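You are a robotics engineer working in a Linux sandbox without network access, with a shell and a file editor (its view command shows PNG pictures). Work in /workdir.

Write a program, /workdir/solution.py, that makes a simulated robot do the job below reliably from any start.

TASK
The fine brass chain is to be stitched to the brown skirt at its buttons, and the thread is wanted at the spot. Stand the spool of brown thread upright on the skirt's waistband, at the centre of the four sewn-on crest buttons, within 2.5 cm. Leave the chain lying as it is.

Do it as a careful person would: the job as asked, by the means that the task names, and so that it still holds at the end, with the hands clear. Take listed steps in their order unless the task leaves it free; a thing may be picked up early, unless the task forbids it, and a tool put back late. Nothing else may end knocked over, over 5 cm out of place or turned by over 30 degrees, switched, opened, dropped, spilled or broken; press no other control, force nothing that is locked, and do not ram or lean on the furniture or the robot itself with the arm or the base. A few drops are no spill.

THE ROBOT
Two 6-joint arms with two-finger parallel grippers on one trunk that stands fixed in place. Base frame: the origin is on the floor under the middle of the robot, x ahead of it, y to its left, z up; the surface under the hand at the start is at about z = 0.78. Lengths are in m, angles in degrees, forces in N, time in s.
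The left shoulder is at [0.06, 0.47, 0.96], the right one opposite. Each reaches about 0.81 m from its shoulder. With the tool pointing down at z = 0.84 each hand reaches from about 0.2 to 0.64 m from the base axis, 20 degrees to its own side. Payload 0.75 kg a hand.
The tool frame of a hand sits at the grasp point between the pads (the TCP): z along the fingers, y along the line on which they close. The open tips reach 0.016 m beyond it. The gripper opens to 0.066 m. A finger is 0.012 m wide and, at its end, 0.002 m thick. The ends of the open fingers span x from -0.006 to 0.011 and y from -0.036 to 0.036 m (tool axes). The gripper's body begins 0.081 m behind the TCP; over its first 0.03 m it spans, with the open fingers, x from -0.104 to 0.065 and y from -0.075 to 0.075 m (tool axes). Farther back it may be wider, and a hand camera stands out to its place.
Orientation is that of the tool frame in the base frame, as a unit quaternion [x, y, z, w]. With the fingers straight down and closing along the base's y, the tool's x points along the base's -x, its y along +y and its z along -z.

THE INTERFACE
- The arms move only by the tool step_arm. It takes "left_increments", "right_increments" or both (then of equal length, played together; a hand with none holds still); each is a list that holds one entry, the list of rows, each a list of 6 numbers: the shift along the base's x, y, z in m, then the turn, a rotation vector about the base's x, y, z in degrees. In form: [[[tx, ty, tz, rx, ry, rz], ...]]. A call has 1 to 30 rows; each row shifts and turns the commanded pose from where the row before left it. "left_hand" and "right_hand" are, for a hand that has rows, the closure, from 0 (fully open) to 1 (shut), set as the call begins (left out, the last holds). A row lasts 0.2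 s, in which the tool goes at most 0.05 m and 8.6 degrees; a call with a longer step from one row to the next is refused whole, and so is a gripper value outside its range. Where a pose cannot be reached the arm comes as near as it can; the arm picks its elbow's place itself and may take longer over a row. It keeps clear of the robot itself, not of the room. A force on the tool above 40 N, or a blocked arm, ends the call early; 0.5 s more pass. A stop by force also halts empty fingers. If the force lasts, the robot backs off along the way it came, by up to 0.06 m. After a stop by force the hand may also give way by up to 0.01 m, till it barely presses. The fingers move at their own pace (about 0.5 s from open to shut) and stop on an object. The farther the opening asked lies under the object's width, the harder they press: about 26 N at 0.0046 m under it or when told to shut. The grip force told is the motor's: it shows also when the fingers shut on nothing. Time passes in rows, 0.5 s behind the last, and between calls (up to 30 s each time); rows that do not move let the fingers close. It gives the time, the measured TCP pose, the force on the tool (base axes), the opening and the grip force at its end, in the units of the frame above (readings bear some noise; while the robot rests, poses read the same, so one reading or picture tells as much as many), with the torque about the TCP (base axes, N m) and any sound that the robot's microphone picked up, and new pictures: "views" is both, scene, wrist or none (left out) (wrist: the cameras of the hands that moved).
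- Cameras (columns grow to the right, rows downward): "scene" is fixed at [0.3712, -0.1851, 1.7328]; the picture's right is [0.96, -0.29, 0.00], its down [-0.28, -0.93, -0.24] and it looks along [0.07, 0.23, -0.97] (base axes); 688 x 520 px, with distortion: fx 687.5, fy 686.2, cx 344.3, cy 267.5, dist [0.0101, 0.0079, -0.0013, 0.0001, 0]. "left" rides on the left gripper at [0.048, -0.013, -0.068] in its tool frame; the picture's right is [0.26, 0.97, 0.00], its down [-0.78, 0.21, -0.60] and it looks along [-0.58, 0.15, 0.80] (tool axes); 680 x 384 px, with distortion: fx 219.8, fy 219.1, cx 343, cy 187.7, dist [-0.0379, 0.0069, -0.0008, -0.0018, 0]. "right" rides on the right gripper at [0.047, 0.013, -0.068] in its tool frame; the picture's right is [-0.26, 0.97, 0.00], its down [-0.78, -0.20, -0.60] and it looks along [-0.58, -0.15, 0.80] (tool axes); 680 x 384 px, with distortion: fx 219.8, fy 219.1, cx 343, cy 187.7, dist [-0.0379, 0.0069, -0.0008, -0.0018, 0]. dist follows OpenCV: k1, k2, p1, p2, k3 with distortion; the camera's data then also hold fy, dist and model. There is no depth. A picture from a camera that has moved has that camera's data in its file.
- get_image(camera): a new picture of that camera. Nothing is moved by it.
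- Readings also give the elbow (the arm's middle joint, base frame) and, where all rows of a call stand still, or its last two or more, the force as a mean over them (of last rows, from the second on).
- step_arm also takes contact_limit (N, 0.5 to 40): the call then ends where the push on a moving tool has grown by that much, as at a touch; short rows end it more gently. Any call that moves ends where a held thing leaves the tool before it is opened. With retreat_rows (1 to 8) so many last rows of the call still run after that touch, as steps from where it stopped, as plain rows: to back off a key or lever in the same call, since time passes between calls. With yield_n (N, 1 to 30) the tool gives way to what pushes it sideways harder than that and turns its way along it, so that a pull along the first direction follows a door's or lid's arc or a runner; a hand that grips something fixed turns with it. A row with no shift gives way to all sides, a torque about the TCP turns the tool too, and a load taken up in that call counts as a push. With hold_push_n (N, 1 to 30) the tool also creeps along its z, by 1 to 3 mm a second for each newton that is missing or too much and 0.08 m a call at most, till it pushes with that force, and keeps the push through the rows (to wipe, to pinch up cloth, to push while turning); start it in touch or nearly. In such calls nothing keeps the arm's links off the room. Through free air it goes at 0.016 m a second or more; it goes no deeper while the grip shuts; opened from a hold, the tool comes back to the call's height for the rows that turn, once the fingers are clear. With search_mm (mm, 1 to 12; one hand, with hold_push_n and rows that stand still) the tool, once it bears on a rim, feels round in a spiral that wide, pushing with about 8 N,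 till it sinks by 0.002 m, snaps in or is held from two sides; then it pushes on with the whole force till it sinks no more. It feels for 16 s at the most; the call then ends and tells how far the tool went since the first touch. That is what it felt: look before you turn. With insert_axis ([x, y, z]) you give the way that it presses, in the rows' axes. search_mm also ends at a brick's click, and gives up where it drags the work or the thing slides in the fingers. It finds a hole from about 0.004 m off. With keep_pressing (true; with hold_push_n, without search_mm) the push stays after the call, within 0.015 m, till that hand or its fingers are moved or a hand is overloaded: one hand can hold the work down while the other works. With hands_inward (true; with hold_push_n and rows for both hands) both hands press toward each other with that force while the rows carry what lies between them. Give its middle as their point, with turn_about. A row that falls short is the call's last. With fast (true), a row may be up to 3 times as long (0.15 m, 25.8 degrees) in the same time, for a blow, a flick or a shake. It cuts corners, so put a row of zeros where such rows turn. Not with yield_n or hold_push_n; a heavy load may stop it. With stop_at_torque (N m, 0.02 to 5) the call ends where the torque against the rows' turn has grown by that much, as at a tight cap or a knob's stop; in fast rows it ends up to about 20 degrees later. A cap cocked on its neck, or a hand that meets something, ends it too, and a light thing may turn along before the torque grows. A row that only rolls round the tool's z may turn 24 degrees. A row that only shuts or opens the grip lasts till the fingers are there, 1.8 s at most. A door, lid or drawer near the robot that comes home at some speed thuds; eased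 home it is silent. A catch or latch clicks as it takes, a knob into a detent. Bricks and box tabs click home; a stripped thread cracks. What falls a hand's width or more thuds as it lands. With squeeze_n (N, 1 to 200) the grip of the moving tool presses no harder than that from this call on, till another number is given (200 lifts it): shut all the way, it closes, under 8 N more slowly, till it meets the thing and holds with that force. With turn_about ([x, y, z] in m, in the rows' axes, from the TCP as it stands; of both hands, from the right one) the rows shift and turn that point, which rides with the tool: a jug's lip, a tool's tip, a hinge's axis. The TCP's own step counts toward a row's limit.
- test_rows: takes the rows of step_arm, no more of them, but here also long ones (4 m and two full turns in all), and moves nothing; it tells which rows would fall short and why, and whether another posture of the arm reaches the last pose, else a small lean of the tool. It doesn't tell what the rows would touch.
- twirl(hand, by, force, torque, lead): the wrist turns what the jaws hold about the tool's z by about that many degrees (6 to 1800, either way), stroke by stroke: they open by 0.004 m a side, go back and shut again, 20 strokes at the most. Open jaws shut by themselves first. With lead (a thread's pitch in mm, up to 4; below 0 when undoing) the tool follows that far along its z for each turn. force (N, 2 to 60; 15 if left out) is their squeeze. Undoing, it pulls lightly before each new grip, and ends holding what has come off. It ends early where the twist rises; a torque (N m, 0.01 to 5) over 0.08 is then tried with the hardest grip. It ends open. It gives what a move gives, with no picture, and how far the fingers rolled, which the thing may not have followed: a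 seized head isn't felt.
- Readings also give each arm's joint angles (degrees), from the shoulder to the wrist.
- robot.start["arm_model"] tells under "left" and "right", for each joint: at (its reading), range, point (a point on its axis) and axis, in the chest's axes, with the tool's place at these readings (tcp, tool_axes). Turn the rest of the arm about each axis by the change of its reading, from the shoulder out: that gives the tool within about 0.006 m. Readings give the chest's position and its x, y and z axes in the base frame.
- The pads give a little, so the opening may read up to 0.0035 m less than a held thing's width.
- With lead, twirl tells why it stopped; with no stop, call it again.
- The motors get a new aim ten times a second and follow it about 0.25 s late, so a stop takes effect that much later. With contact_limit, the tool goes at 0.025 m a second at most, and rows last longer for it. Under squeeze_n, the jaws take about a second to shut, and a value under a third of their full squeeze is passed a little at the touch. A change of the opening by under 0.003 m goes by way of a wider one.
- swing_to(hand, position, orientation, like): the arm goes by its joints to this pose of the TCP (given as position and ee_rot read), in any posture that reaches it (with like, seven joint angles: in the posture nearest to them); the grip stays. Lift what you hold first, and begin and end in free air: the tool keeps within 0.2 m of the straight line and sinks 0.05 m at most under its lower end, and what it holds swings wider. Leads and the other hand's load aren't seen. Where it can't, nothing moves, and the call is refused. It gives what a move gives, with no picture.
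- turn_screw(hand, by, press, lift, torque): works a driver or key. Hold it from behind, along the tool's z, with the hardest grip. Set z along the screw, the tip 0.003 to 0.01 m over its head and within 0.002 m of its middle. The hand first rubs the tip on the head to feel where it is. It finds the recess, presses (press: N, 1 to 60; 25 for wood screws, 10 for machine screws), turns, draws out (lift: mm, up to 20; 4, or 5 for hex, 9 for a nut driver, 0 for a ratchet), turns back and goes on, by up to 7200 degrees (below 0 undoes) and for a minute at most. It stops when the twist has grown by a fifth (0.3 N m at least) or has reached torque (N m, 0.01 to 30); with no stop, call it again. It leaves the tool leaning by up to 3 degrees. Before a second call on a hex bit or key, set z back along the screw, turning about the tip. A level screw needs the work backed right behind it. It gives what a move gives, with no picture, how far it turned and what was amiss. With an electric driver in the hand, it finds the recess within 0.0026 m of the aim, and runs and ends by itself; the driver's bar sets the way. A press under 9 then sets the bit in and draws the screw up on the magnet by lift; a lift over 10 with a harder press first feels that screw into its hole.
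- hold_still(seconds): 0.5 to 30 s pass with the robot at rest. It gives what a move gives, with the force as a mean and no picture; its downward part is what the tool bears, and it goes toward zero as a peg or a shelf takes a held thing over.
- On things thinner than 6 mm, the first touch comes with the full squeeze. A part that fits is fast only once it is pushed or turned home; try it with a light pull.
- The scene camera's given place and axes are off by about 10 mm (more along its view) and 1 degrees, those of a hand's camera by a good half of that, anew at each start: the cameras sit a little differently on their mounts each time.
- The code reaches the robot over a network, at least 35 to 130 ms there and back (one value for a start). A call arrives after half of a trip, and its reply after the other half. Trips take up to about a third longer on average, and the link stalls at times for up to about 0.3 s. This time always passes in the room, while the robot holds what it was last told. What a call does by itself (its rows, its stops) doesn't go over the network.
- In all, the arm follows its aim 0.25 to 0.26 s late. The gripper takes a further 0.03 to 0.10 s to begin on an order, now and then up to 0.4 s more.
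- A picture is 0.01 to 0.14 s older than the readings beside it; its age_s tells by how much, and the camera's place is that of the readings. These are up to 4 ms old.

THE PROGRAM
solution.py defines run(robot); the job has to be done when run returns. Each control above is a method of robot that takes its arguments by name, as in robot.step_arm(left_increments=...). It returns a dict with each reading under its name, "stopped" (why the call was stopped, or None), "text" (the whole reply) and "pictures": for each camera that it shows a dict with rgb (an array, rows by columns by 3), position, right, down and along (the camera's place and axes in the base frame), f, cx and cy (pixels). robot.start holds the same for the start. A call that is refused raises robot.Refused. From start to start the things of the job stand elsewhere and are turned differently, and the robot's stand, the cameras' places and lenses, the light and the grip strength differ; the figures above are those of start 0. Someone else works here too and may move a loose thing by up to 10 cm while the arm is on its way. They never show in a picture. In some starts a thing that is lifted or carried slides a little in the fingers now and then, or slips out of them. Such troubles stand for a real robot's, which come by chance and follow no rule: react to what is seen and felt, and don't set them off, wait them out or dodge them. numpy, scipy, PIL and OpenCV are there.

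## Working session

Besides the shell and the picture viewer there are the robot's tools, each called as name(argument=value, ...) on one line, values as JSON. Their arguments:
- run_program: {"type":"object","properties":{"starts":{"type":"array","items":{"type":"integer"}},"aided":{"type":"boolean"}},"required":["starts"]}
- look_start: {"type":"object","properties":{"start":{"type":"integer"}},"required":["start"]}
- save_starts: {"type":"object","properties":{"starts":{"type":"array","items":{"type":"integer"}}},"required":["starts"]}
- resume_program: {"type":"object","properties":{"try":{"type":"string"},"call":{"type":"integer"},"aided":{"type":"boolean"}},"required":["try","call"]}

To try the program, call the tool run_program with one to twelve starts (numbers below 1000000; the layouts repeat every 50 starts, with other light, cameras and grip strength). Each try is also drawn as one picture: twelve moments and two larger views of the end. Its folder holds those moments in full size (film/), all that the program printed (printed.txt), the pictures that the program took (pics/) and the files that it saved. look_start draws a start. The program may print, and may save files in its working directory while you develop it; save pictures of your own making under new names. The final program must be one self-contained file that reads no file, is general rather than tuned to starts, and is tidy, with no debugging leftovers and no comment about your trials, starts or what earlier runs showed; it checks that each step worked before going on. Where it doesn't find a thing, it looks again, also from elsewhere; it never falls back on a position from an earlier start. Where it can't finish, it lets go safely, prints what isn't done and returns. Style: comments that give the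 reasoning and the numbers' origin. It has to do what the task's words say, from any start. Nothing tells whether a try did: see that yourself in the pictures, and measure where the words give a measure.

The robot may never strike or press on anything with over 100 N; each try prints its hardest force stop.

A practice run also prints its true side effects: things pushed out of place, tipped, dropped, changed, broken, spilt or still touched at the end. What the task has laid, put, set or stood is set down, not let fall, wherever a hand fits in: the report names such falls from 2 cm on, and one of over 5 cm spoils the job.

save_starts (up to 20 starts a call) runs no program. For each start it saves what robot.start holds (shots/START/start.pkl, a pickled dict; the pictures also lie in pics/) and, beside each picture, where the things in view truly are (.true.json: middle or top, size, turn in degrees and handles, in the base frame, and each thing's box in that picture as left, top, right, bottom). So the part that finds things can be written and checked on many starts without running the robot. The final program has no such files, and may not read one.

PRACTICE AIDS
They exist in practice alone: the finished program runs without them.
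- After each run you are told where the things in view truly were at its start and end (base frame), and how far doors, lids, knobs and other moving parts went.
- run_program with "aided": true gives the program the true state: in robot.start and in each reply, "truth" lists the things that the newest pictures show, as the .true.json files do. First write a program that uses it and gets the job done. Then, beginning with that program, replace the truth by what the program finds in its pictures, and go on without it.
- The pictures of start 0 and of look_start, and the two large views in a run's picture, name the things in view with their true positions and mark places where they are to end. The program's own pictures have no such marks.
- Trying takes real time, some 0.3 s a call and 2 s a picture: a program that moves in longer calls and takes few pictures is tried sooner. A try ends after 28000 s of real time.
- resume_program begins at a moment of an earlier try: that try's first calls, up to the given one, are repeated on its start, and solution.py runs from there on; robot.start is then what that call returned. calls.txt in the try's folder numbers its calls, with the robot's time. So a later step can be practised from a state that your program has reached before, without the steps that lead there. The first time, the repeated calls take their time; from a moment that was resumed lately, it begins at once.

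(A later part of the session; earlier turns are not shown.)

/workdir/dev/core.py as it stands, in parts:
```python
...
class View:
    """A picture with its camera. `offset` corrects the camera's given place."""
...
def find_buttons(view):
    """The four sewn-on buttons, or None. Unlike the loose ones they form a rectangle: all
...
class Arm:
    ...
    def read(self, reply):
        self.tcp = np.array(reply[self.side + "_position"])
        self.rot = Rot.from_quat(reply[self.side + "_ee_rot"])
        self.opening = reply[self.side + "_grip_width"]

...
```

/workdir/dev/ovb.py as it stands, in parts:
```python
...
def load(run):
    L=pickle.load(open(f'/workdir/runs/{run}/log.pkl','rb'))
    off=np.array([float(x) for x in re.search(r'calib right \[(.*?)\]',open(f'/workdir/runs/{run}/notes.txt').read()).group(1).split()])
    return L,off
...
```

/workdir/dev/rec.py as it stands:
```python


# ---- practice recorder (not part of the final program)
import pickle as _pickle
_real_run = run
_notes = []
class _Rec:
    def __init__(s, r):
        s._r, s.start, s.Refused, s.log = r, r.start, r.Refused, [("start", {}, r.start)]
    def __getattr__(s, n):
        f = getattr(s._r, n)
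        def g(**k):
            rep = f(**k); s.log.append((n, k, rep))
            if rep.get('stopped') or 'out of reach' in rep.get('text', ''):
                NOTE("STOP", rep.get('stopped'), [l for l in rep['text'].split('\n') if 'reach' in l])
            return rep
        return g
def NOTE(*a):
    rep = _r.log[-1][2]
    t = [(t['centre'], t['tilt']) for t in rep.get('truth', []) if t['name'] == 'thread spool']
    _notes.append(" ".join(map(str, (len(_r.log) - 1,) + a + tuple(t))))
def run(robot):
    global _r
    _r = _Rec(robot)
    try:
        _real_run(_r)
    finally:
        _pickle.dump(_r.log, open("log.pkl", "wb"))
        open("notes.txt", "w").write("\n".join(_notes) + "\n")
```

```bash
cd /workdir/dev; cat act.py; cat ovb.py; cat build.sh
```

```text
# -------------------------------------------------------------------------------- the arms
# A tool's orientation is told by its heading (the bearing in which it leans) and its lean
# from straight down; the fingers then close across the heading.

SIDE = {"left": 1, "right": -1}
SHOULDER = {side: np.array([0.06, 0.47 * sign, 0.96]) for side, sign in SIDE.items()}
UPPER_ARM, FOREARM, HAND = 0.306, 0.300, 0.200      # from the arm's model; 0.81 m in all
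BODY = grid([-0.104, 0.065], [-0.075, 0.075], [-0.081, -0.111])   # given, in tool axes
STAND_X, STAND_Z = 0.18, 0.835       # front edge and top of the robot's own stand
GRIP_POINT = np.array([0.0045, 0.0, 0.005])         # the middle of the pads, in tool axes
FULL_OPENING = 0.066                 # given

LEAN = 45          # pointing down, the hand would not reach the band, 0.7 m from the shoulder
CARRY_GAP = 0.03   # clears the cloth; with a centimetre of error a fall stays under 5 cm
TRAVEL_Z = 0.97    # an empty hand is clear of everything on the table at this height
LOOK_FROM = (0.11, 0.05, 0.0)        # behind the grip: in full view, just short of it, in it

Grip = namedtuple("Grip", "side heading lean")


class Trouble(Exception):
    """A step did not work; the table has to be looked at again."""


def leaning(heading, lean):
    return Rot.from_euler("ZY", [heading, 180 - lean], degrees=True)


def heading_of(rot):
    return bearing(rot.apply([0, 1, 0])) - 90


def lean_of(rot):
    along = rot.apply(UP)
    return np.degrees(np.arctan2(along @ toward(heading_of(rot)), -along[2]))


def line_to(side, point):
    return bearing(point - SHOULDER[side])


def easy_heading(side, point):
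    """25 degrees off the line from the shoulder, which keeps the wrist bent and the gripper's
    body away from the stand; straight along that line where all the reach is needed."""
    out = np.linalg.norm(level(point - SHOULDER[side]))
    return line_to(side, point) - SIDE[side] * np.interp(out, [0.62, 0.68], [25, 0])


def can_take(side, tcp, rot):
    """Whether the arm, elbow up, takes this pose with the gripper's body clear of table and
    stand. The wrist has to stay a centimetre short of where the arm is stretched."""
    along = rot.apply(UP)
    to_wrist = tcp - HAND * along - SHOULDER[side]
    reach, line = np.linalg.norm(to_wrist), unit(to_wrist)
    if not 0.12 < reach < UPPER_ARM + FOREARM - 0.009:
        return False
    foot = (reach ** 2 + UPPER_ARM ** 2 - FOREARM ** 2) / (2 * reach)
    elbow = foot * line + np.sqrt(UPPER_ARM ** 2 - foot ** 2) * unit(UP - line[2] * line)
    forearm, aside = unit(to_wrist - elbow), unit(np.cross(UP, line))
    # The wrist stops at 105 degrees, and within 8 to 10 of straight its rolls would have to spin.
    bent = abs(along @ aside) > 0.17 or np.cross(forearm, along) @ aside > 0.14
    body = tcp + rot.apply(BODY)
    floor = np.where(body[:, 0] < STAND_X + 0.015, STAND_Z + 0.015, TABLE_Z + 0.008)
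    return bent and angle_between(forearm, along) < 103 and np.all(body[:, 2] > floor)


def grip_tcp(spool, rot, back=0.0):
    """The TCP for gripping the spool, or `back` behind that. The pads take it a little above
    its middle, so that it hangs steadily and the tips keep off the cloth."""
    above = 0.004 if stands(spool) else 0.006
    return spool.centre + above * UP - rot.apply(GRIP_POINT + back * UP)


def standing_grips(spool, first_side):
    """Grips for a standing spool, best first. Close to the robot a hand has to turn further,
    until it comes from the side away from the stand."""
    return [Grip(side, easy_heading(side, spool.centre) - SIDE[side] * further, LEAN)
            for side in sorted(SIDE, key=lambda side: side != first_side)
            for further in (0, 25, 50)]


def lying_grips(spool, top):
    """Grips for a lying spool, best first: along it rather than by its ends, from its top if
    that is known, and no more askew than need be. Up to 18 degrees the pads square it up."""
    ranked = []
    for side, quarter, askew in itertools.product(SIDE, range(4), span(18, 9)):
        heading, by_ends = bearing(spool.axis) + 90 * quarter + askew, quarter % 2 == 1
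        if abs(wrap(heading - line_to(side, spool.centre))) < 115:   # or the wrist winds up
            from_foot = top is not None and top @ toward(heading) > 0.5
            out = np.linalg.norm(spool.centre - SHOULDER[side])
            for lean in (0, 25, LEAN) if by_ends else (LEAN,):
                strain = abs(askew) + lean / 10 + 40 * out   # 10 cm weigh as 4 degrees askew
                ranked.append((from_foot, by_ends, strain, Grip(side, heading, lean)))
    return [grip for *_, grip in sorted(ranked)]


class Arm:
    """One arm. `aim` and `aim_rot` are the commanded pose, `tcp` and `rot` the measured one;
    the joints' friction holds them up to 3 cm apart, mostly in height."""

    def __init__(self, robot, side):
        self.robot, self.side = robot, side
        self.camera_offset, self.calibrated = np.zeros(3), False
        self.shut = self.parked = False
        self.read(robot.start)
        self.aim, self.aim_rot = self.tcp, self.rot

    def read(self, reply):
        self.tcp = np.array(reply[self.side + "_position"])
        self.rot = Rot.from_quat(reply[self.side + "_ee_rot"])
        self.opening = reply[self.side + "_grip_width"]

    def step(self, rows, **options):
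        options[self.side + "_increments"] = [np.asarray(rows, float).tolist()]
        reply = self.robot.step_arm(**options)
        self.read(reply)
        if reply["stopped"] or self.side + " hand out of reach" in reply["text"]:
            self.aim, self.aim_rot = self.tcp, self.rot
            self.read(self.robot.hold_still(seconds=1))   # emptied fingers take that long to shut
            raise Trouble(f"the {self.side} arm stopped: {reply['stopped'] or 'out of reach'}")
        return reply

    def legs(self, poses):
        """One long row for the way to each of these poses."""
        befores = [(self.aim, self.aim_rot)] + poses
        return np.array([np.r_[point - start, (rot * start_rot.inv()).as_rotvec(degrees=True)]
                         for (start, start_rot), (point, rot) in zip(befores, poses)])

    def follow(self, poses, speed=0.15, turn_speed=32):
        """Go straight from pose to pose, in rows of 0.2 s and calls of 30 rows. The speeds
        are at most three quarters of what a row allows."""
        rows = []
        for leg in self.legs(poses):
            seconds = max(np.linalg.norm(leg[:3]) / speed, np.linalg.norm(leg[3:]) / turn_speed)
            count = max(1, int(np.ceil(seconds / 0.2)))
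            rows += [leg / count] * count
        self.parked = False
        for first in range(0, len(rows), 30):
            self.step(rows[first:first + 30])
        self.aim, self.aim_rot = poses[-1]

    def shift(self, by, turn=Rot.identity(), speed=0.06):
        self.follow([(self.aim + by, turn * self.aim_rot)], speed, 20)

    def rise(self, by):
        """Go up until the readings say so: friction swallows much of the first command."""
        height = self.tcp[2] + by
        for _ in range(3):
            if self.tcp[2] < height - 0.003:
                self.shift((height - self.tcp[2]) * UP)

    def glide(self, point, rot_at, legs=1):
        """Move over to `point` at the present height, turned as `rot_at(share, aim)` says.

        Once the joints move, the tool creeps up or down toward its aim, by about half the lag
        in 10 cm. So each such leg aims half the lag above the height to be kept.
        """
        first, way, height = self.aim, level(point - self.tcp), self.tcp[2]
        legs = max(legs, int(np.linalg.norm(way) / 0.1) + 1)
        for leg in range(legs):
            sink, poses = (self.aim[2] + self.tcp[2]) / 2 - height, []
            for part in (0.25, 0.5, 0.75, 1):
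                share = (leg + part) / legs
                aim = level(first + share * way) + (self.aim[2] - part * sink) * UP
                poses.append((aim, rot_at(share, aim)))
            self.follow(poses, speed=0.13)
            NOTE("leg", self.tcp, round(self.tcp[2] - height, 3))

    def carry(self, point):
        """Glide, turning only about the vertical, so that a standing spool stays upright."""
        rot, heading = self.aim_rot, heading_of(self.aim_rot)
        askew = wrap(heading - easy_heading(self.side, self.aim))
        self.glide(point, lambda share, aim: rot_about(
            UP, easy_heading(self.side, aim) + (1 - share) * askew - heading) * rot)

    def swing(self, point, off_line, lean):
        """Glide, ending at this lean and this angle off the line from the shoulder."""
        first_off = wrap(heading_of(self.aim_rot) - line_to(self.side, self.aim))
        first = np.array([first_off, lean_of(self.aim_rot)])
        change = np.array([off_line, lean]) - first

        def rot_at(share, aim):
            off, tilt = first + share * change
            return leaning(line_to(self.side, aim) + off, tilt)

        self.glide(point, rot_at, int(np.linalg.norm(change) / 30) + 1)

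    def grip(self, closure):
        """20 N holds a spool of a few grams many times over, without crushing the thread."""
        self.shut = closure == 1
        self.step(np.zeros((2, 6)), squeeze_n=20, **{self.side + "_hand": closure})

    def holding(self):
        return self.shut and self.opening > 0.008   # well under any grip on the spool

    def check_hold(self):
        if not self.holding():
            raise Trouble("the fingers are empty")

    def look(self):
        """The row of rest lets the arm settle, so that the picture's age does not matter."""
        picture = self.step(np.zeros((1, 6)), views="wrist")["pictures"][self.side]
        return View(picture, self.rot.apply(self.camera_offset))

    def calibrate(self):
        """Find the camera's offset once; move if the fingers are lost against a dark ground."""
        for away in (0.0, 0.03, -0.06):
            if self.calibrated:
                return
            if away:
                self.shift(away * toward(0))
            offset, match = camera_offset(self.look(), self.tcp, self.rot, self.opening)
            NOTE("calib", self.side, offset.round(4), match)
            if match > 0.7:
                self.camera_offset, self.calibrated = offset, True
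        if not self.calibrated:
            raise Trouble(f"the {self.side} camera does not show the fingertips")

    def station(self, point):
        """A place on the way to `point` where the hand, pointing down, takes any heading."""
        shoulder = SHOULDER[self.side]
        return level(shoulder) + 0.45 * unit(level(point - shoulder)) + TRAVEL_Z * UP

    def way_to(self, point, heading):
        """Poses that lead there pointing down, turning the way that spares the wrist's range."""
        line = line_to(self.side, point)
        halfway = line + (wrap(heading_of(self.aim_rot) - line) + wrap(heading - line)) / 2
        return [((self.aim + point) / 2, leaning(halfway, 0)), (point, leaning(heading, 0))]

    def approach(self, spool, rot):
        """Poses that lead from above to the first look at the spool."""
        point = grip_tcp(spool, rot, LOOK_FROM[0])
        above = self.way_to(self.station(point), heading_of(rot))
        return above + [(point + 0.04 * UP, rot), (point, rot)]

    def can_pick(self, spool, rot):
        """The robot's own test, which knows its body, has the last word."""
        if not all(can_take(self.side, grip_tcp(spool, rot, back), rot) for back in LOOK_FROM):
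            return False
        rows = self.legs(self.approach(spool, rot) + [(grip_tcp(spool, rot), rot)])
        reply = self.robot.test_rows(**{self.side + "_increments": [rows.tolist()]})
        return "fall short" not in reply["text"]

    def park(self):
        """Straight up past the spool's top, then aside, out of the fixed camera's way."""
        if self.parked:
            return
        if self.tcp[2] < TABLE_Z + 0.08:
            self.rise(2 * HALF + 0.002)
        if self.opening < FULL_OPENING - 0.003:
            self.grip(0.0)
        if self.aim[2] < TRAVEL_Z - 0.02 or angle_between(self.aim_rot.apply(UP), -UP) > 10:
            self.follow([(self.station(self.aim), leaning(heading_of(self.aim_rot), 0))])
        self.follow(self.way_to(np.array([0.3, 0.3 * SIDE[self.side], 1.03]), 0))
        self.parked = True


# --------------------------------------------------------------------------------- the job

class Job:
    def __init__(self, robot):
        self.robot = robot
        self.arms = {side: Arm(robot, side) for side in SIDE}
        self.buttons = self.spot = None   # the four buttons; the aim, from their middle
        self.first_sight = None           # the fixed camera's first view with the spool, and it
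        self.rests = {}                   # for each hand, bare table that both hands reach
        self.tried = []                   # the grips tried so far, each with the spool's place
        self.in_hand = None               # the held spool, in tool axes
        self.top = None                   # the way a lying spool's top points, if known

    # Looking

    def scene(self):
        return View(self.robot.get_image(camera="scene")["pictures"]["scene"])

    def note_buttons(self, view):
        buttons = find_buttons(view)
        if buttons is not None:
            self.buttons, self.spot = buttons, standing_spot(view, buttons)

    def note_in_hand(self, arm, spool):
        centre, axis = arm.rot.inv().apply([spool.centre - arm.tcp, spool.axis])
        self.in_hand = Spool(centre, axis, spool.match)

    def as_held(self, arm):
        centre, axis, match = self.in_hand
        return Spool(arm.tcp + arm.rot.apply(centre), arm.rot.apply(axis), match)

    def spool_in_scene(self, view):
        """From a metre off the spool is some 20 pixels wide, so the first search asks for two
        thirds of a standing outline. Later it can only be where it first was or where the
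        picture has changed; that leaves out the look-alikes, and half an outline will do."""
        if self.first_sight is None:
            spool = spool_on_table(view, table_places(0.002), 0.02, 0.003, 0.66, lying_too=False)
            self.first_sight = spool and (view, spool)
            return spool
        earlier, at_first = self.first_sight
        unmoved = at_first.centre - HALF * UP + grid(span(0.004, 0.002), span(0.004, 0.002), [0])
        return spool_on_table(view, np.r_[changed_places(view, earlier), unmoved], 0.02, 0.003, 0.5)

    def survey(self):
        """Find the buttons and the spool, while the arms are parked: with the fixed camera,
        or failing that with a hand's, from four places spread over the reachable table."""
        view = self.scene()
        for side, sign in SIDE.items():   # where both hands reach and either swings clear
            places = grid([0.36, 0.38], sign * np.array([0.1, 0.06, 0.14]), [TABLE_Z])
            self.rests[side] = barest(view, places)
< truncated lines 310-313 >
...", 0.4, 0.17)):
            if spool is not None and self.buttons is not None:
                break
            arm = self.arms[side]
            arm.calibrate()
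            arm.follow(arm.way_to(np.array([x, y, 0.95]), 0))
            view, places = arm.look(), table_places(0.003)
            # The wide lens shows too little beyond 0.4 m. Both things are taken from this
            # picture if it shows them, so that their distance is free of the cameras' errors.
            places = places[np.linalg.norm(places - view.origin, axis=1) < 0.4]
            spool = spool_on_table(view, places, 0.08, 0.02, 0.66) or spool
            self.note_buttons(view)
            NOTE("wrist survey", spool, self.buttons is not None and self.buttons.mean(0).round(3))
            arm.park()
        if spool is None or self.buttons is None:
            raise Trouble(f"no camera shows the {'spool' if spool is None else 'buttons'}")
        return spool

    def held_spool(self, arm, view):
        """Find the spool between the fingers, which hide part of its outline. If it has slid,
        it has turned about the line between the pads."""
        arm.check_hold()
        centre, axis, _ = self.as_held(arm)
        spool = spool_near(view, centre, [axis], 0.008, 0.4)
        if spool is None:
            swung = [rot_about(arm.rot.apply([0, 1, 0]), a).apply(axis) for a in span(48, 12)]
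            spool = spool_near(view, centre, swung, 0.02, 0.3)
        if spool is None:
            raise Trouble("the spool is not recognised between the fingers")
        self.note_in_hand(arm, spool)
        NOTE("held", self.in_hand.centre.round(4), self.in_hand.axis.round(2), round(spool.match, 2), arm.opening)
        return spool

    # Handling

    def choose_grip(self, spool, grips):
        """The first grip in reach of those least tried at this place: after a failure the hand
        thus comes, and looks, from elsewhere."""
        def times_tried(grip):
            return sum(old.side == grip.side and abs(wrap(old.heading - grip.heading)) < 12
                       and np.linalg.norm(place - spool.centre) < 0.02 for old, place in self.tried)

        for grip in sorted(grips, key=times_tried):
            if self.arms[grip.side].can_pick(spool, leaning(grip.heading, grip.lean)):
                self.tried.append((grip, spool.centre))
                NOTE("grip", grip.side, round(wrap(grip.heading - line_to(grip.side, spool.centre))), grip.lean)
                return grip
        raise Trouble("neither hand reaches the spool")

    def pick_up(self, spool, grip):
        """Close in on the spool, looking anew after each move, then grip and lift it."""
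        arm, rot = self.arms[grip.side], leaning(grip.heading, grip.lean)
        arm.calibrate()
        arm.follow(arm.approach(spool, rot))
        _, near, there = LOOK_FROM
        # The first search allows for the fixed camera's error and the arm's, 5 cm together.
        for back, within in [(near, 0.055), (there, 0.025)] + [(there, 0.012)] * 5:
            spool = spool_near(arm.look(), spool.centre, [spool.axis], within, 0.45)
            if spool is None:
                raise Trouble("the spool is no longer where it was seen")
            miss = grip_tcp(spool, arm.rot, back) - arm.tcp
            NOTE("pick", spool.centre.round(3), spool.axis.round(2), round(spool.match, 2), "miss", (arm.rot.inv().apply(miss) * 1e3).round(1))
            if back == there and np.linalg.norm(miss) < 0.0035:   # a quarter of a pad's width
                break
            if not can_take(arm.side, grip_tcp(spool, rot), rot):
                raise Trouble(f"the spool is out of the {arm.side} hand's reach")
            arm.shift(miss)
        if np.linalg.norm(miss) > 0.007:
            raise Trouble("the fingers did not come to rest around the spool")
        self.note_in_hand(arm, spool)
        arm.grip(1)
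        arm.check_hold()
        arm.rise(CARRY_GAP)
        return self.held_spool(arm, arm.look())

    def righting_turn(self, arm, spool, up, tcp):
        """The turn that sets the spool upright, as far as the arm can follow it at `tcp`, and
        the tilt that it leaves. The spool would tip over from 33 degrees (14 by 21 mm); up to
        10 degrees, twice the error of the picture, it is left to settle by itself."""
        whole = Rot.align_vectors([up], [spool.axis * np.sign(spool.axis @ up)])[0].as_rotvec()
        tilt = np.degrees(np.linalg.norm(whole))
        if tilt <= 10:
            return Rot.identity(), tilt
        share = next((s for s in (1, 0.8, 0.6, 0.4, 0.2)
                      if can_take(arm.side, tcp, Rot.from_rotvec(s * whole) * arm.rot)), 0)
        return Rot.from_rotvec(share * whole), (1 - share) * tilt

    def set_down(self, arm, gap):
        """Lower the spool until it rests, about `gap` below, and let go.

        Friction swamps the force reading, so the touch is told by the tool staying behind its
        aim, further than it did while sinking freely: by more than one 3 mm step near the
        expected height, or four above it, where the joints may only be sticking.
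        """
        floor, free_lag = arm.tcp[2] - gap, 0.008   # the most that it takes to start sinking
        if gap > 0.012:
            arm.shift((0.008 - gap) * UP, speed=0.04)
        for _ in range(26):                         # 8 cm: the joints' play and every error
            height = arm.tcp[2]
            arm.shift(-0.003 * UP)
            arm.check_hold()
            lag = arm.tcp[2] - arm.aim[2]
            if arm.tcp[2] < height - 0.002:
                free_lag = lag
            if lag - free_lag > (0.004 if arm.tcp[2] < floor + 0.008 else 0.012):
                break
        else:
            raise Trouble("the spool did not touch down")
        NOTE("down", round((arm.tcp[2] - floor) * 1e3, 1), round(lag * 1e3), round(free_lag * 1e3))
        arm.shift((lag - free_lag) * UP)  # takes back the push, or the opened hand would drop
        # Pressed cloth springs back and can flick the spool, so the fingers leave it by 2 mm a
        # side at a time. They stop at 15 mm a side, short of the pliers.
        for opening in arm.opening + np.array([0.004, 0.008, 0.012, 0.03]):
            arm.grip(max(0.0, 1 - float(opening) / FULL_OPENING))

    def set_on_table(self, arm):
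        self.set_down(arm, lowest(self.as_held(arm)) - TABLE_Z)

    def stand_on_rest(self, arm):
        arm.carry(self.rests[arm.side])
        spool = self.held_spool(arm, arm.look())
        turn, _ = self.righting_turn(arm, spool, UP, arm.tcp - (lowest(spool) - TABLE_Z) * UP)
        arm.shift(np.zeros(3), turn)
        self.set_on_table(arm)

    def sight_buttons(self, arm, middle):
        """Carry the spool to 3 cm short of the buttons, where it hides none of them, and look;
        try other places nearby if fewer than three show."""
        ahead = unit(level(middle - SHOULDER[arm.side]))
        for short, aside in ((0.03, 0), (0.005, 0), (0.03, 0.025), (0.03, -0.025), (0.065, 0)):
            arm.carry(middle - short * ahead + aside * np.cross(UP, ahead))
            view = arm.look()
            seen = refind_buttons(view, self.buttons, middle, 0.052, 3)
            if seen is not None:
                return view, seen
        raise Trouble("the hand's camera does not show the buttons")

    def bring_over_spot(self, arm, middle):
        """Steer the spool, upright, to 14 mm over the spot and within 4 mm; return that gap.
        Larger moves are made 26 mm up, so that it cannot drag the cloth or the chain."""
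        view, (middle, band) = self.sight_buttons(arm, middle)
        for moves_left in range(7, -1, -1):
            spool, up = self.held_spool(arm, view), band.apply(UP)
            target = middle + band.apply(self.spot) + (BAND_Z - BUTTON_Z + HALF) * up
            turn, tilt_left = self.righting_turn(arm, spool, up, arm.tcp + target - spool.centre)
            if tilt_left > 15:
                raise Trouble("the spool has swung too far in the grip")
            miss = target - arm.tcp - turn.apply(spool.centre - arm.tcp)
            gap = -miss @ up
            off, turning = np.linalg.norm(miss + gap * up), turn.magnitude() > 0
            NOTE("place", (miss * 1e3).round(1), "turn", turn.as_rotvec(degrees=True).round(1), "band", band.as_rotvec(degrees=True).round(1), round(tilt_left, 1))
            if gap < 0.022 and off < 0.004 and not turning:
                return gap
            if not moves_left:            # sticking joints may leave it just outside that aim
                if off < 0.01 and np.degrees(turn.magnitude()) + tilt_left < 15:
                    return gap
                raise Trouble("the hand does not settle over the centre of the buttons")
            hover, before = 0.026 if off > 0.012 or turning else 0.014, arm.tcp
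            if gap < hover - 0.012:
                arm.rise(hover - gap)
            move = miss + hover * up - (arm.tcp - before)
            if off > 0.012:               # the creep that `glide` allows for
                move -= (arm.aim[2] - arm.tcp[2]) / 2 * UP
            arm.shift(move, turn, speed=0.05)
            view = arm.look()
            middle, band = refind_buttons(view, self.buttons, middle, 0.016, 2) or (middle, band)

    def bring_to_band(self, spool):
        """Take a standing spool to the band. Only the nearer hand reaches that; the other, if
        it alone can take the spool, brings it to where both reach."""
        nearer = min(SIDE, key=lambda side: np.linalg.norm(self.buttons.mean(0) - SHOULDER[side]))
        grip = self.choose_grip(spool, standing_grips(spool, nearer))
        arm, taken = self.arms[grip.side], self.pick_up(spool, grip)
        if arm.side != nearer:
            return self.stand_on_rest(arm)
        # Where the hand found the spool tells the fixed camera's error, unless it was moved.
        error = level(taken.centre - spool.centre)
        if np.linalg.norm(error) > 0.04:
            error = np.zeros(3)
        self.note_buttons(self.scene())   # the skirt, too, may have been moved meanwhile
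        try:
            gap = self.bring_over_spot(arm, self.buttons.mean(0) + error)
        except Trouble:
            if arm.holding():             # bare table is the place for a fresh grip
                self.stand_on_rest(arm)
            raise
        self.set_down(arm, gap)

    def stand_up(self, spool):
        """Stand a lying spool up, hole on top, or lay it where that can be done next.

        Taken from its top end, it stands once the lean has swung from 45 to -35 degrees; the
        last 10, which would bring the gripper's body onto the table, it settles by itself.
        Across the line from the shoulder the wrist can swing so, and reach either end.
        """
        grip = self.choose_grip(spool, lying_grips(spool, self.top))
        self.pick_up(spool, grip)
        arm = self.arms[grip.side]
        self.top, rest = None, self.rests[arm.side]
        if abs(spool.axis @ toward(grip.heading)) < 0.7:   # held by its ends
            arm.swing(rest, 0, 0)
        else:
            view = arm.look()
            from_top = shows_hole(view, self.held_spool(arm, view))
            across = np.copysign(90, wrap(grip.heading - line_to(arm.side, spool.centre)))
            NOTE("hole", from_top, across)
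            arm.swing(rest, across, LEAN)
            if from_top:
                arm.swing(rest, across, -35)
            else:
                self.top = toward(heading_of(arm.rot))
        self.set_on_table(arm)

    # The whole

    def clear_hands(self):
        for arm in self.arms.values():
            if arm.holding():
                self.set_on_table(arm)
            arm.park()

    def run(self):
        failures = (Trouble, self.robot.Refused, ValueError)   # the last: a fit that broke down
        # Twelve actions leave room for two falls, at up to four each, and some failed looks.
        for actions_left in range(12, -1, -1):
            try:
                self.clear_hands()
                spool = self.survey()
                away = np.linalg.norm(level(spool.centre - self.buttons.mean(0)))
                NOTE("survey", spool.centre.round(3), spool.axis.round(2), round(spool.match, 2), self.buttons.mean(0).round(3), self.spot.round(3), round(away, 4), [r[:2].tolist() for r in self.rests.values()])
                if stands(spool) and away < 0.019:   # the 25 mm asked, less this view's error
                    print(f"Done: the spool stands {1000 * away:.0f} mm from the buttons' centre.")
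                    return
                if actions_left and stands(spool):
                    self.bring_to_band(spool)
                elif actions_left:
                    self.stand_up(spool)
            except failures as trouble:
                print(f"Trouble: {trouble}.")
        try:
            self.clear_hands()
        except failures as trouble:
            print(f"The hands may not be clear: {trouble}.")
        print("Not done: the spool was not seen standing at the centre of the four buttons.")


def run(robot):
    Job(robot).run()
import pickle,numpy as np,cv2,sys,re
import core as V
from core import *
def load(run):
    L=pickle.load(open(f'/workdir/runs/{run}/log.pkl','rb'))
    off=np.array([float(x) for x in re.search(r'calib right \[(.*?)\]',open(f'/workdir/runs/{run}/notes.txt').read()).group(1).split()])
    return L,off
def view(L,off,k):
    r=L[k][2]; return V.View(r['pictures']['right'],Rot.from_quat(r['right_ee_rot']).apply(off))
def draw(im,v,b,fit,z=2):
    if fit is None: return
    m,t=fit; c=b-b.mean(0); ring=np.array([toward(a) for a in range(0,360,15)])
    for p in v.project(m+t.apply((c[:,None]+V.BUTTON_R*ring).reshape(-1,3))): cv2.circle(im,tuple(((p+.5)*z-.5).round().astype(int).tolist()),1,(0,0,255),-1)
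if __name__=='__main__':
    L,off=load('031_start32'); b=find_buttons(View(L[3][2]['pictures']['scene']))
    rows=[]
    for k in (22,24,31):
        v=view(L,off,k); fit=refind_buttons(v,b,np.array([0.641,-0.107,0.788]),0.03,0)
        im=cv2.resize(L[k][2]['pictures']['right']['rgb'][...,::-1],None,fx=2,fy=2,interpolation=cv2.INTER_CUBIC)
        br=cv2.resize(cv2.cvtColor(np.clip((v.brass+0.15)/0.4*255,0,255).astype(np.uint8),cv2.COLOR_GRAY2BGR),None,fx=2,fy=2)
        draw(im,v,b,fit); draw(br,v,b,fit); rows.append(np.hstack([im[0:330,220:1100],br[0:330,220:1100]]))
        print(k,fit[0].round(4),fit[1].as_rotvec(degrees=True).round(1))
    cv2.imwrite('z.png',np.vstack(rows))
#!/bin/bash
# build.sh final | dev [scenario]
cd /workdir/dev
(cat vis.py act.py; echo; echo "def NOTE(*a): pass") > core.py
if [ "$1" = final ]; then cat vis.py act.py | grep -v '^ *NOTE(' > ../solution.py
else cat vis.py act.py rec.py > ../solution.py; [ -n "$2" ] && python mkscen.py "$2" >> ../solution.py; fi
python -c "compile(open('/workdir/solution.py').read(),'s','exec')" && wc -l ../solution.py
```

```bash
cd /workdir/dev; cat rec.py; ls ../runs; for d in ../runs/*/; do [ -f $d/log.pkl ] && echo -n "$(basename $d) "; done; echo; cat ../runs/031_start32/notes.txt | cut -c1-200 | head -80; du -sh ../runs; df -h /workdir | tail -1
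```

```text
# ---- practice recorder (not part of the final program)
import pickle as _pickle
_real_run = run
_notes = []
class _Rec:
    def __init__(s, r):
        s._r, s.start, s.Refused, s.log = r, r.start, r.Refused, [("start", {}, r.start)]
    def __getattr__(s, n):
        f = getattr(s._r, n)
        def g(**k):
            rep = f(**k); s.log.append((n, k, rep))
            if rep.get('stopped') or 'out of reach' in rep.get('text', ''):
                NOTE("STOP", rep.get('stopped'), [l for l in rep['text'].split('\n') if 'reach' in l])
            return rep
        return g
def NOTE(*a):
    rep = _r.log[-1][2]
    t = [(t['centre'], t['tilt']) for t in rep.get('truth', []) if t['name'] == 'thread spool']
    _notes.append(" ".join(map(str, (len(_r.log) - 1,) + a + tuple(t))))
def run(robot):
    global _r
    _r = _Rec(robot)
    try:
        _real_run(_r)
    finally:
        _pickle.dump(_r.log, open("log.pkl", "wb"))
        open("notes.txt", "w").write("\n".join(_notes) + "\n")
003_start5
004_start0
004_start1
004_start10
004_start12
005_start2
005_start3
005_start4
005_start6
006_start11
006_start13
006_start14
006_start15
006_start3
006_start7
006_start8
006_start9
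007_start16
007_start17
007_start18
007_start19
008_start16
008_start17
008_start18
008_start19
009_start16
009_start17
009_start18
009_start19
010_start16
011_start16
012_start16
013_start20
013_start21
013_start22
013_start23
014_start22
015_start22
015_start23
015_start24
015_start25
016_start26
016_start27
016_start51
017_start26
017_start27
017_start28
017_start29
018_start50
018_start52
018_start54
018_start55
018_start56
018_start57
018_start58
018_start60
019_start57
020_start57
021_start57
022_start57
023_start57
024_start51
025_start59
025_start61
025_start62
025_start63
025_start64
025_start65
025_start66
025_start67
026_start68
026_start69
026_start70
026_start71
026_start72
026_start73
026_start74
026_start75
026_start76
026_start77
026_start78
026_start79
027_start0
027_start1
027_start2
027_start3
028_start0
028_start1
028_start2
028_start3
029_start0
029_start2
029_start3
030_start30
030_start31
030_start32
030_start33
030_start34
030_start35
030_start36
030_start37
030_start38
030_start39
031_start32
003_start5 004_start0 004_start1 004_start10 004_start12 005_start2 005_start3 005_start4 005_start6 006_start11 006_start13 006_start14 006_start15 006_start3 006_start7 006_start8 006_start9 007_start16 007_start17 007_start18 007_start19 008_start16 008_start17 008_start18 008_start19 009_start16 009_start17 009_start18 009_start19 013_start20 013_start21 013_start22 013_start23 015_start22 015_start23 015_start24 015_start25 016_start26 016_start27 016_start51 017_start26 017_start27 017_start28 017_start29 018_start50 018_start52 018_start54 018_start55 018_start56 018_start57 018_start58 018_start60 025_start59 025_start61 025_start62 025_start63 025_start64 025_start65 025_start66 025_start67 026_start68 026_start69 026_start70 026_start71 026_start72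 026_start73 026_start74 026_start75 026_start76 026_start77 026_start78 026_start79 027_start0 027_start1 027_start2 027_start3 028_start0 028_start1 028_start2 028_start3 029_start0 029_start2 029_start3 031_start32 
3 table 184250 [(array([ 0.404, -0.037,  0.803]), array([ 0., -0.,  1.]), np.float64(0.83))] ([0.416, -0.04, 0.801], 0)
3 survey [ 0.404 -0.037  0.803] [ 0. -0.  1.] 0.83 [ 0.63  -0.104  0.788] [0.008 0.001 0.   ] 0.2358 [[0.36, 0.1], [0.36, -0.1]] ([0.416, -0.04, 0.801], 0)
4 grip right 25 45 ([0.416, -0.04, 0.801], 0)
5 calib right [ 0.0015 -0.0028  0.0001] 1.0 ([0.416, -0.04, 0.801], 0)
7 pick [ 0.381 -0.029  0.773] [-0.05  0.12  0.99] 0.88 miss [24.  18.4 87.9] ([0.416, -0.04, 0.801], 0)
9 pick [ 0.379 -0.016  0.787] [-0.04  0.08  1.  ] 0.8 miss [-25.4   6.1  49. ] ([0.416, -0.04, 0.801], 0)
11 pick [ 0.387 -0.016  0.79 ] [-0.07  0.05  1.  ] 0.73 miss [-4.2 -7.3 -1.3] ([0.416, -0.04, 0.801], 0)
13 pick [ 0.388 -0.017  0.789] [-0.05  0.07  1.  ] 0.77 miss [ 1.2 -2.9 -0.9] ([0.416, -0.04, 0.801], 0)
17 held [ 0.0081 -0.0014  0.0072] [-0.73  0.09 -0.68] 0.65 0.0228 ([0.411, -0.039, 0.833], 2)
19 leg [ 0.4515 -0.0421  0.8384] 0.009 ([0.478, -0.067, 0.843], 4)
20 leg [ 0.5179 -0.0709  0.8274] -0.002 ([0.542, -0.099, 0.833], 4)
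21 leg [ 0.5838 -0.0986  0.8267] -0.002 ([0.603, -0.13, 0.83], 4)
22 buttons [0.38 0.46 0.67 0.12] 0.078 ([0.603, -0.131, 0.83], 4)
23 leg [ 0.6074 -0.0932  0.8229] -0.004 ([0.622, -0.124, 0.825], 4)
24 buttons [0.5  0.58 0.62 0.33] 0.092 ([0.622, -0.124, 0.825], 4)
24 held [ 0.0082 -0.0018  0.0069] [-0.73  0.08 -0.68] 0.64 0.0228 ([0.622, -0.124, 0.825], 4)
24 place [ 27.7  14.2 -12.4] turn [0. 0. 0.] band [ 1.7 -0.6  2.3] 6.5 ([0.622, -0.124, 0.825], 4)
29 buttons [0.   0.46 0.46 0.21] 0.058 ([0.65, -0.102, 0.851], 5)
29 held [ 0.0083 -0.0018  0.0071] [-0.73  0.09 -0.68] 0.6 0.0228 ([0.65, -0.102, 0.851], 5)
29 place [  3.9 -15.4 -27.2] turn [10.2 -1.7  0.2] band [ 5.4 -2.  -5. ] 0.0 ([0.65, -0.102, 0.851], 5)
31 buttons [0.42 0.21 0.42 0.25] 0.069 ([0.658, -0.129, 0.83], 13)
31 held [ 0.0084 -0.0019  0.0071] [-0.73  0.08 -0.68] 0.69 0.0228 ([0.658, -0.129, 0.83], 13)
31 place [ -2.8   9.4 -19. ] turn [0. 0. 0.] band [ 4.5 -0.9 -0.2] 0.7 ([0.658, -0.129, 0.83], 13)
33 buttons [0.04 0.54 0.38 0.21] 0.077 ([0.657, -0.124, 0.831], 13)
33 held [ 0.0081 -0.0019  0.0071] [-0.73  0.08 -0.68] 0.67 0.0228 ([0.657, -0.124, 0.831], 13)
33 place [ -1.6   4.7 -20.3] turn [0. 0. 0.] band [ 4.5 -0.9 -0.2] 0.9 ([0.657, -0.124, 0.831], 13)
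44 down -2.4 3 -3 ([0.659, -0.125, 0.806], 13)
55 table 3902 [(array([ 0.65 , -0.12 ,  0.803]), array([ 0.01, -0.01,  1.  ]), np.float64(0.99)), (array([ 0.709, -0.167,  0.796]), array([ 0.89,  0.46, -0.01]), np.float64(0.52))] ([0.662, -0.124, 0.
55 survey [ 0.65  -0.12   0.803] [ 0.01 -0.01  1.  ] 0.99 [ 0.63  -0.104  0.788] [0.008 0.001 0.   ] 0.0253 [[0.36, 0.1], [0.36, -0.1]] ([0.662, -0.124, 0.805], 0)
56 grip right 0 45 ([0.662, -0.124, 0.805], 0)
58 pick [ 0.647 -0.099  0.784] [-0.02  0.16  0.99] 0.79 miss [ 6.4 18.6 83.4] ([0.662, -0.124, 0.805], 0)
60 pick [ 0.647 -0.094  0.792] [0.02 0.17 0.99] 0.79 miss [-13.1   5.7  44.9] ([0.662, -0.124, 0.805], 0)
62 pick [ 0.651 -0.096  0.794] [-0.04  0.14  0.99] 0.82 miss [-3.9 -3.5 -0.6] ([0.662, -0.124, 0.805], 0)
64 pick [ 0.651 -0.096  0.794] [-0.03  0.15  0.99] 0.82 miss [-1.7 -4.7 -0.6] ([0.662, -0.124, 0.805], 0)
66 pick [ 0.651 -0.097  0.794] [-0.02  0.16  0.99] 0.78 miss [ 2.2 -0.5 -0.5] ([0.662, -0.124, 0.805], 0)
70 held [ 0.0092 -0.0024  0.0069] [-0.74  0.13 -0.67] 0.73 0.0228 ([0.657, -0.125, 0.834], 3)
72 leg [ 0.6058 -0.1016  0.8242] -0.009 ([0.62, -0.132, 0.826], 1)
73 buttons [0.5  0.54 0.75 0.33] 0.095 ([0.619, -0.133, 0.827], 1)
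73 held [ 0.0097 -0.0024  0.0069] [-0.74  0.13 -0.67] 0.68 0.0228 ([0.619, -0.133, 0.827], 1)
73 place [ 32.2  20.3 -15.5] turn [11.4 -1.2  0.2] band [ 3.1 -1.5  1.9] 0.0 ([0.619, -0.133, 0.827], 1)
75 buttons [0.   0.38 0.46 0.08] 0.056 ([0.658, -0.12, 0.846], 11)
75 held [ 0.0102 -0.0027  0.0065] [-0.75  0.14 -0.65] 0.72 0.0228 ([0.658, -0.12, 0.846], 11)
75 place [ -1.7   1.3 -34.6] turn [0. 0. 0.] band [ 3.1 -1.5  1.9] 0.9 ([0.658, -0.12, 0.846], 11)
77 buttons [0.33 0.17 0.58 0.25] 0.069 ([0.66, -0.121, 0.829], 11)
77 held [ 0.0101 -0.0026  0.0068] [-0.75  0.14 -0.65] 0.73 0.0228 ([0.66, -0.121, 0.829], 11)
77 place [ -2.5   0.3 -18.1] turn [0. 0. 0.] band [ 3.1 -1.5  1.9] 1.1 ([0.66, -0.121, 0.829], 11)
83 down -4.0 2 -3 ([0.659, -0.122, 0.806], 11)
95 table 4203 [(array([ 0.646, -0.123,  0.803]), array([ 0.01, -0.01,  1.  ]), np.float64(1.0)), None] ([0.658, -0.126, 0.805], 0)
95 survey [ 0.646 -0.123  0.803] [ 0.01 -0.01  1.  ] 1.0 [ 0.63  -0.104  0.788] [0.008 0.001 0.   ] 0.0239 [[0.36, 0.1], [0.36, -0.1]] ([0.658, -0.126, 0.805], 0)
96 grip right 25 45 ([0.658, -0.126, 0.805], 0)
98 pick [ 0.631 -0.106  0.771] [-0.02  0.16  0.99] 0.73 miss [19.2 16.3 89.3] ([0.658, -0.126, 0.805], 0)
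100 pick [ 0.631 -0.094  0.783] [-0.02  0.15  0.99] 0.64 miss [-23.5   7.4  47.1] ([0.658, -0.126, 0.805], 0)
102 pick [ 0.639 -0.096  0.787] [-0.03  0.14  0.99] 0.78 miss [-6.1 -6.6 -0.7] ([0.658, -0.126, 0.805], 0)
104 pick [ 0.64  -0.098  0.787] [-0.02  0.15  0.99] 0.68 miss [ 2.5 -5.7 -2.4] ([0.658, -0.126, 0.805], 0)
106 pick [ 0.64  -0.099  0.786] [-0.02  0.16  0.99] 0.73 miss [1.6 0.9 0.5] ([0.658, -0.126, 0.805], 0)
110 held [ 0.0087 -0.0018  0.008 ] [-0.78  0.1  -0.62] 0.58 0.0232 ([0.654, -0.126, 0.836], 3)
112 leg [ 0.601  -0.1028  0.8179] -0.009 ([0.617, -0.133, 0.821], 4)
113 buttons [0.58 0.54 0.25 0.38] 0.08 ([0.617, -0.134, 0.82], 5)
114 leg [ 0.6201 -0.0854  0.8262] 0.009 ([0.633, -0.114, 0.827], 4)
115 buttons [0.33 0.62 0.58 0.29] 0.091 ([0.633, -0.114, 0.827], 4)
116 leg [ 0.5808 -0.0781  0.803 ] -0.023 ([0.599, -0.109, 0.806], 3)
117 buttons [0.54 0.71 0.08 0.46] 0.072 ([0.598, -0.109, 0.805], 3)
117 held [ 0.0083 -0.002   0.0086] [-0.76  0.1  -0.64] 0.69 0.0232 ([0.598, -0.109, 0.805], 3)
117 place [32.6  7.1 10.7] turn [0. 0. 0.] band [-4.5  2.9  2.3] 4.0 ([0.598, -0.109, 0.805], 3)
121 buttons [0.   0.67 0.54 0.12] 0.062 ([0.632, -0.093, 0.855], 3)
121 held [ 0.0086 -0.0019  0.0084] [-0.75  0.11 -0.65] 0.64 0.0232 ([0.632, -0.093, 0.855], 3)
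121 place [ 16.7 -19.  -30.6] turn [0. 0. 0.] band [ 0.8 -0.8 -1.1] 8.0 ([0.632, -0.093, 0.855], 3)
123 buttons [0.   0.5  0.33 0.29] 0.06 ([0.649, -0.113, 0.848], 3)
123 held [ 0.0082 -0.0019  0.0095] [-0.79  0.11 -0.6 ] 0.62 0.0232 ([0.649, -0.113, 0.848], 3)
123 place [ -1.8  -2.8 -22.6] turn [10.3 -2.4  0.1] band [ 0.8 -0.8 -1.1] 0.0 ([0.649, -0.113, 0.848], 3)
125 buttons [0.04 0.58 0.5  0.25] 0.063 ([0.652, -0.124, 0.834], 11)
125 held [ 0.0084 -0.0017  0.0087] [-0.77  0.1  -0.63] 0.7 0.0232 ([0.652, -0.124, 0.834], 11)
125 place [  5.8  12.8 -24.5] turn [0. 0. 0.] band [ 1.7 -0.3 -1.4] 0.5 ([0.652, -0.124, 0.834], 11)
127 buttons [0.   0.5  0.38 0.79] 0.061 ([0.659, -0.116, 0.841], 11)
127 held [ 0.0082 -0.002   0.0084] [-0.76  0.1  -0.65] 0.69 0.0232 ([0.659, -0.116, 0.841], 11)
127 place [ 16.5   2.5 -43.4] turn [0. 0. 0.] band [ 0.5 -3.6 -2.3] 3.0 ([0.659, -0.116, 0.841], 11)
129 buttons [0.   0.58 0.33 0.25] 0.062 ([0.673, -0.11, 0.821], 11)
129 held [ 0.0081 -0.002   0.0096] [-0.79  0.11 -0.6 ] 0.65 0.0232 ([0.673, -0.11, 0.821], 11)
129 place [  1.4  -4.  -22.3] turn [0. 0. 0.] band [ 0.5 -3.6 -2.3] 3.2 ([0.673, -0.11, 0.821], 11)
131 buttons [0.04 0.62 0.46 0.67] 0.062 ([0.675, -0.114, 0.815], 11)
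2.8G	../runs
/dev/vda        252G  4.6G   77G   6% /
```

```bash
cd /workdir/dev; cat lp.py; cat reg.py; ls ../runs/030_start32 ../runs/030_start32/pics | head -60
```

```text
import json,cv2,numpy as np
def lp(run,name):
    d=json.load(open(f'/workdir/runs/{run}/pics/{name}.json')); d['rgb']=cv2.imread(f'/workdir/runs/{run}/pics/{name}.png')[...,::-1].copy(); return d
import pickle,numpy as np,geo,time
from multiprocessing import Pool
import core as V
V.cv2.setNumThreads(1)
def scene(i):
    st=geo.load(i);v=V.View(st['pictures']['scene']);T=geo.truth(i)
    t=[t for t in T if t['name']=='thread spool']
    s=V.spool_on_table(v,V.table_places(0.002),0.02,0.003,0.66,False);b=V.find_buttons(v)
    rests=[V.barest(v,[0.36,0.1*g,.78]+V.grid([0,-.02,.02],[0,-.04,.04],[0]))[:2].round(2).tolist() for g in (1,-1)]
    return i,s and (round(s.match,2),t and int(np.linalg.norm(s.centre-t[0]['centre'])*1e3)),None if b is None else (b.mean(0)[:2].round(3).tolist(),V.standing_spot(v,b)[:2].round(3).tolist()),rests,t and t[0]['centre'][:2]
S=[e for e in pickle.load(open('set.pkl','rb')) if e['cam']!='scene' and e['truth']['tilt']<20 and np.linalg.norm(e['tcp']-e['truth']['centre'])<0.13]
S=[e for e in S if e['run']!='006_start11' or e['i']<70][::2]
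def wrist(e):
    v=V.View(e['pic'],e['off']);c=np.array(e['truth']['centre'])+[0,0,0.002]
    s=V.spool_near(v,c,[V.UP],0.025,0.2)
    g=None
    if s is None: print('none',e['run'],e['i'],e['truth']['centre'],e['tcp'])
    elif not e['held']:
        m=np.zeros(e['pic']['rgb'].shape[:2],np.uint8);px=V.spool_outline(v,s.centre,s.axis)[1]
        V.cv2.fillConvexPoly(m,V.cv2.convexHull(px.astype(np.int32)),255);m=V.cv2.dilate(m,np.ones((13,13)))
        p=dict(e['pic']);p['rgb']=V.cv2.inpaint(np.ascontiguousarray(p['rgb']),m,3,V.cv2.INPAINT_TELEA)
        g=V.spool_near(V.View(p,e['off']),c,[V.UP],0.055,0.0)
    return e['held'],s.match if s else 0,np.linalg.norm(s.centre-e['truth']['centre']) if s else 1,g.match if g else 0
if __name__=='__main__':
    with Pool(2) as p:
        for r in p.map(scene,range(0),1): print(*[str(x).replace('np.float64','') for x in r])
        R=np.array(p.map(wrist,S,1))
    for h in (0,1): r=R[R[:,0]==h];print('held',h,len(r),'match',np.percentile(r[:,1],[0,10,50]).round(2),'err',np.percentile(r[:,2],[50,100]).round(3),'false',np.sort(r[:,3])[-5:].round(2))
../runs/030_start32:
calls.txt
film
film.png
pics
printed.txt
solution.py

../runs/030_start32/pics:
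000_left.json
000_left.png
000_right.json
000_right.png
000_scene.json
000_scene.png
003_scene.json
003_scene.png
005_right.json
005_right.png
008_right.json
008_right.png
010_right.json
010_right.png
017_scene.json
017_scene.png
021_right.json
021_right.png
023_right.json
023_right.png
026_right.json
026_right.png
028_right.json
028_right.png
033_right.json
033_right.png
034_scene.json
034_scene.png
039_right.json
039_right.png
041_right.json
041_right.png
044_right.json
044_right.png
046_right.json
046_right.png
048_right.json
048_right.png
051_right.json
051_right.png
056_right.json
056_right.png
058_right.json
058_right.png
061_right.json
061_right.png
083_scene.json
083_scene.png
087_right.json
087_right.png
089_right.json
```

```bash
cd /workdir/dev; cat > mkb.py <<'E'
# collects every wrist picture in which the buttons were fitted
import pickle,re,glob,os,numpy as np
import core as V
from core import Rot
out=[]
for d in sorted(glob.glob('/workdir/runs/*/')):
    run=os.path.basename(d[:-1])
    if int(run[:3])<13 or not os.path.exists(d+'log.pkl') or not os.path.exists(d+'notes.txt'): continue
    N=open(d+'notes.txt').read()
    ks=[int(m.group(1)) for m in re.finditer(r'^(\d+) buttons',N,re.M)]
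    m=re.findall(r'calib right \[(.*?)\]',N)
    if not ks or not m: continue
    off=np.array([float(x) for x in m[-1].split()])
    L=pickle.load(open(d+'log.pkl','rb'))
    for k in sorted(set(ks)):
        r=L[k][2]
        if 'right' not in r.get('pictures',{}): continue
        b=None
        for j in range(k,-1,-1):
            if 'scene' in L[j][2].get('pictures',{}):
                b=V.find_buttons(V.View(L[j][2]['pictures']['scene']))
                if b is not None: break
        rot=Rot.from_quat(r['right_ee_rot'])
        out.append(dict(run=run,k=k,pic=r['pictures']['right'],off=rot.apply(off),b=b,tcp=np.array(r['right_position']),rot=rot,truth=[t for t in r.get('truth',[]) if t['name']=='thread spool']))
    print(run,len(ks),end='; ',flush=True)
pickle.dump(out,open('bset.pkl','wb')); print(len(out))
E
./build.sh dev; time python mkb.py
```

```text
1104 ../solution.py
013_start20 3; 013_start21 3; 015_start22 3; 015_start23 3; 015_start24 3; 015_start25 3; 016_start26 3; 016_start27 3; 016_start51 2; 017_start26 3; 017_start27 3; 017_start28 3; 018_start50 3; 018_start52 2; 018_start54 3; 018_start55 2; 018_start56 3; 018_start57 3; 018_start58 3; 018_start60 2; 025_start59 3; 025_start61 3; 025_start62 3; 025_start63 3; 025_start64 2; 025_start65 3; 025_start66 3; 025_start67 3; 026_start68 3; 026_start69 3; 026_start70 3; 026_start71 3; 026_start72 3; 026_start73 3; 026_start74 3; 026_start75 3; 026_start76 3; 026_start77 3; 026_start78 3; 026_start79 3; 027_start0 3; 027_start1 3; 027_start2 3; 028_start1 2; 029_start0 3; 029_start2 3; 029_start3 3; 031_start32 18; 153
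real	1m20.850s
user	1m37.542s
sys	0m2.179s
```

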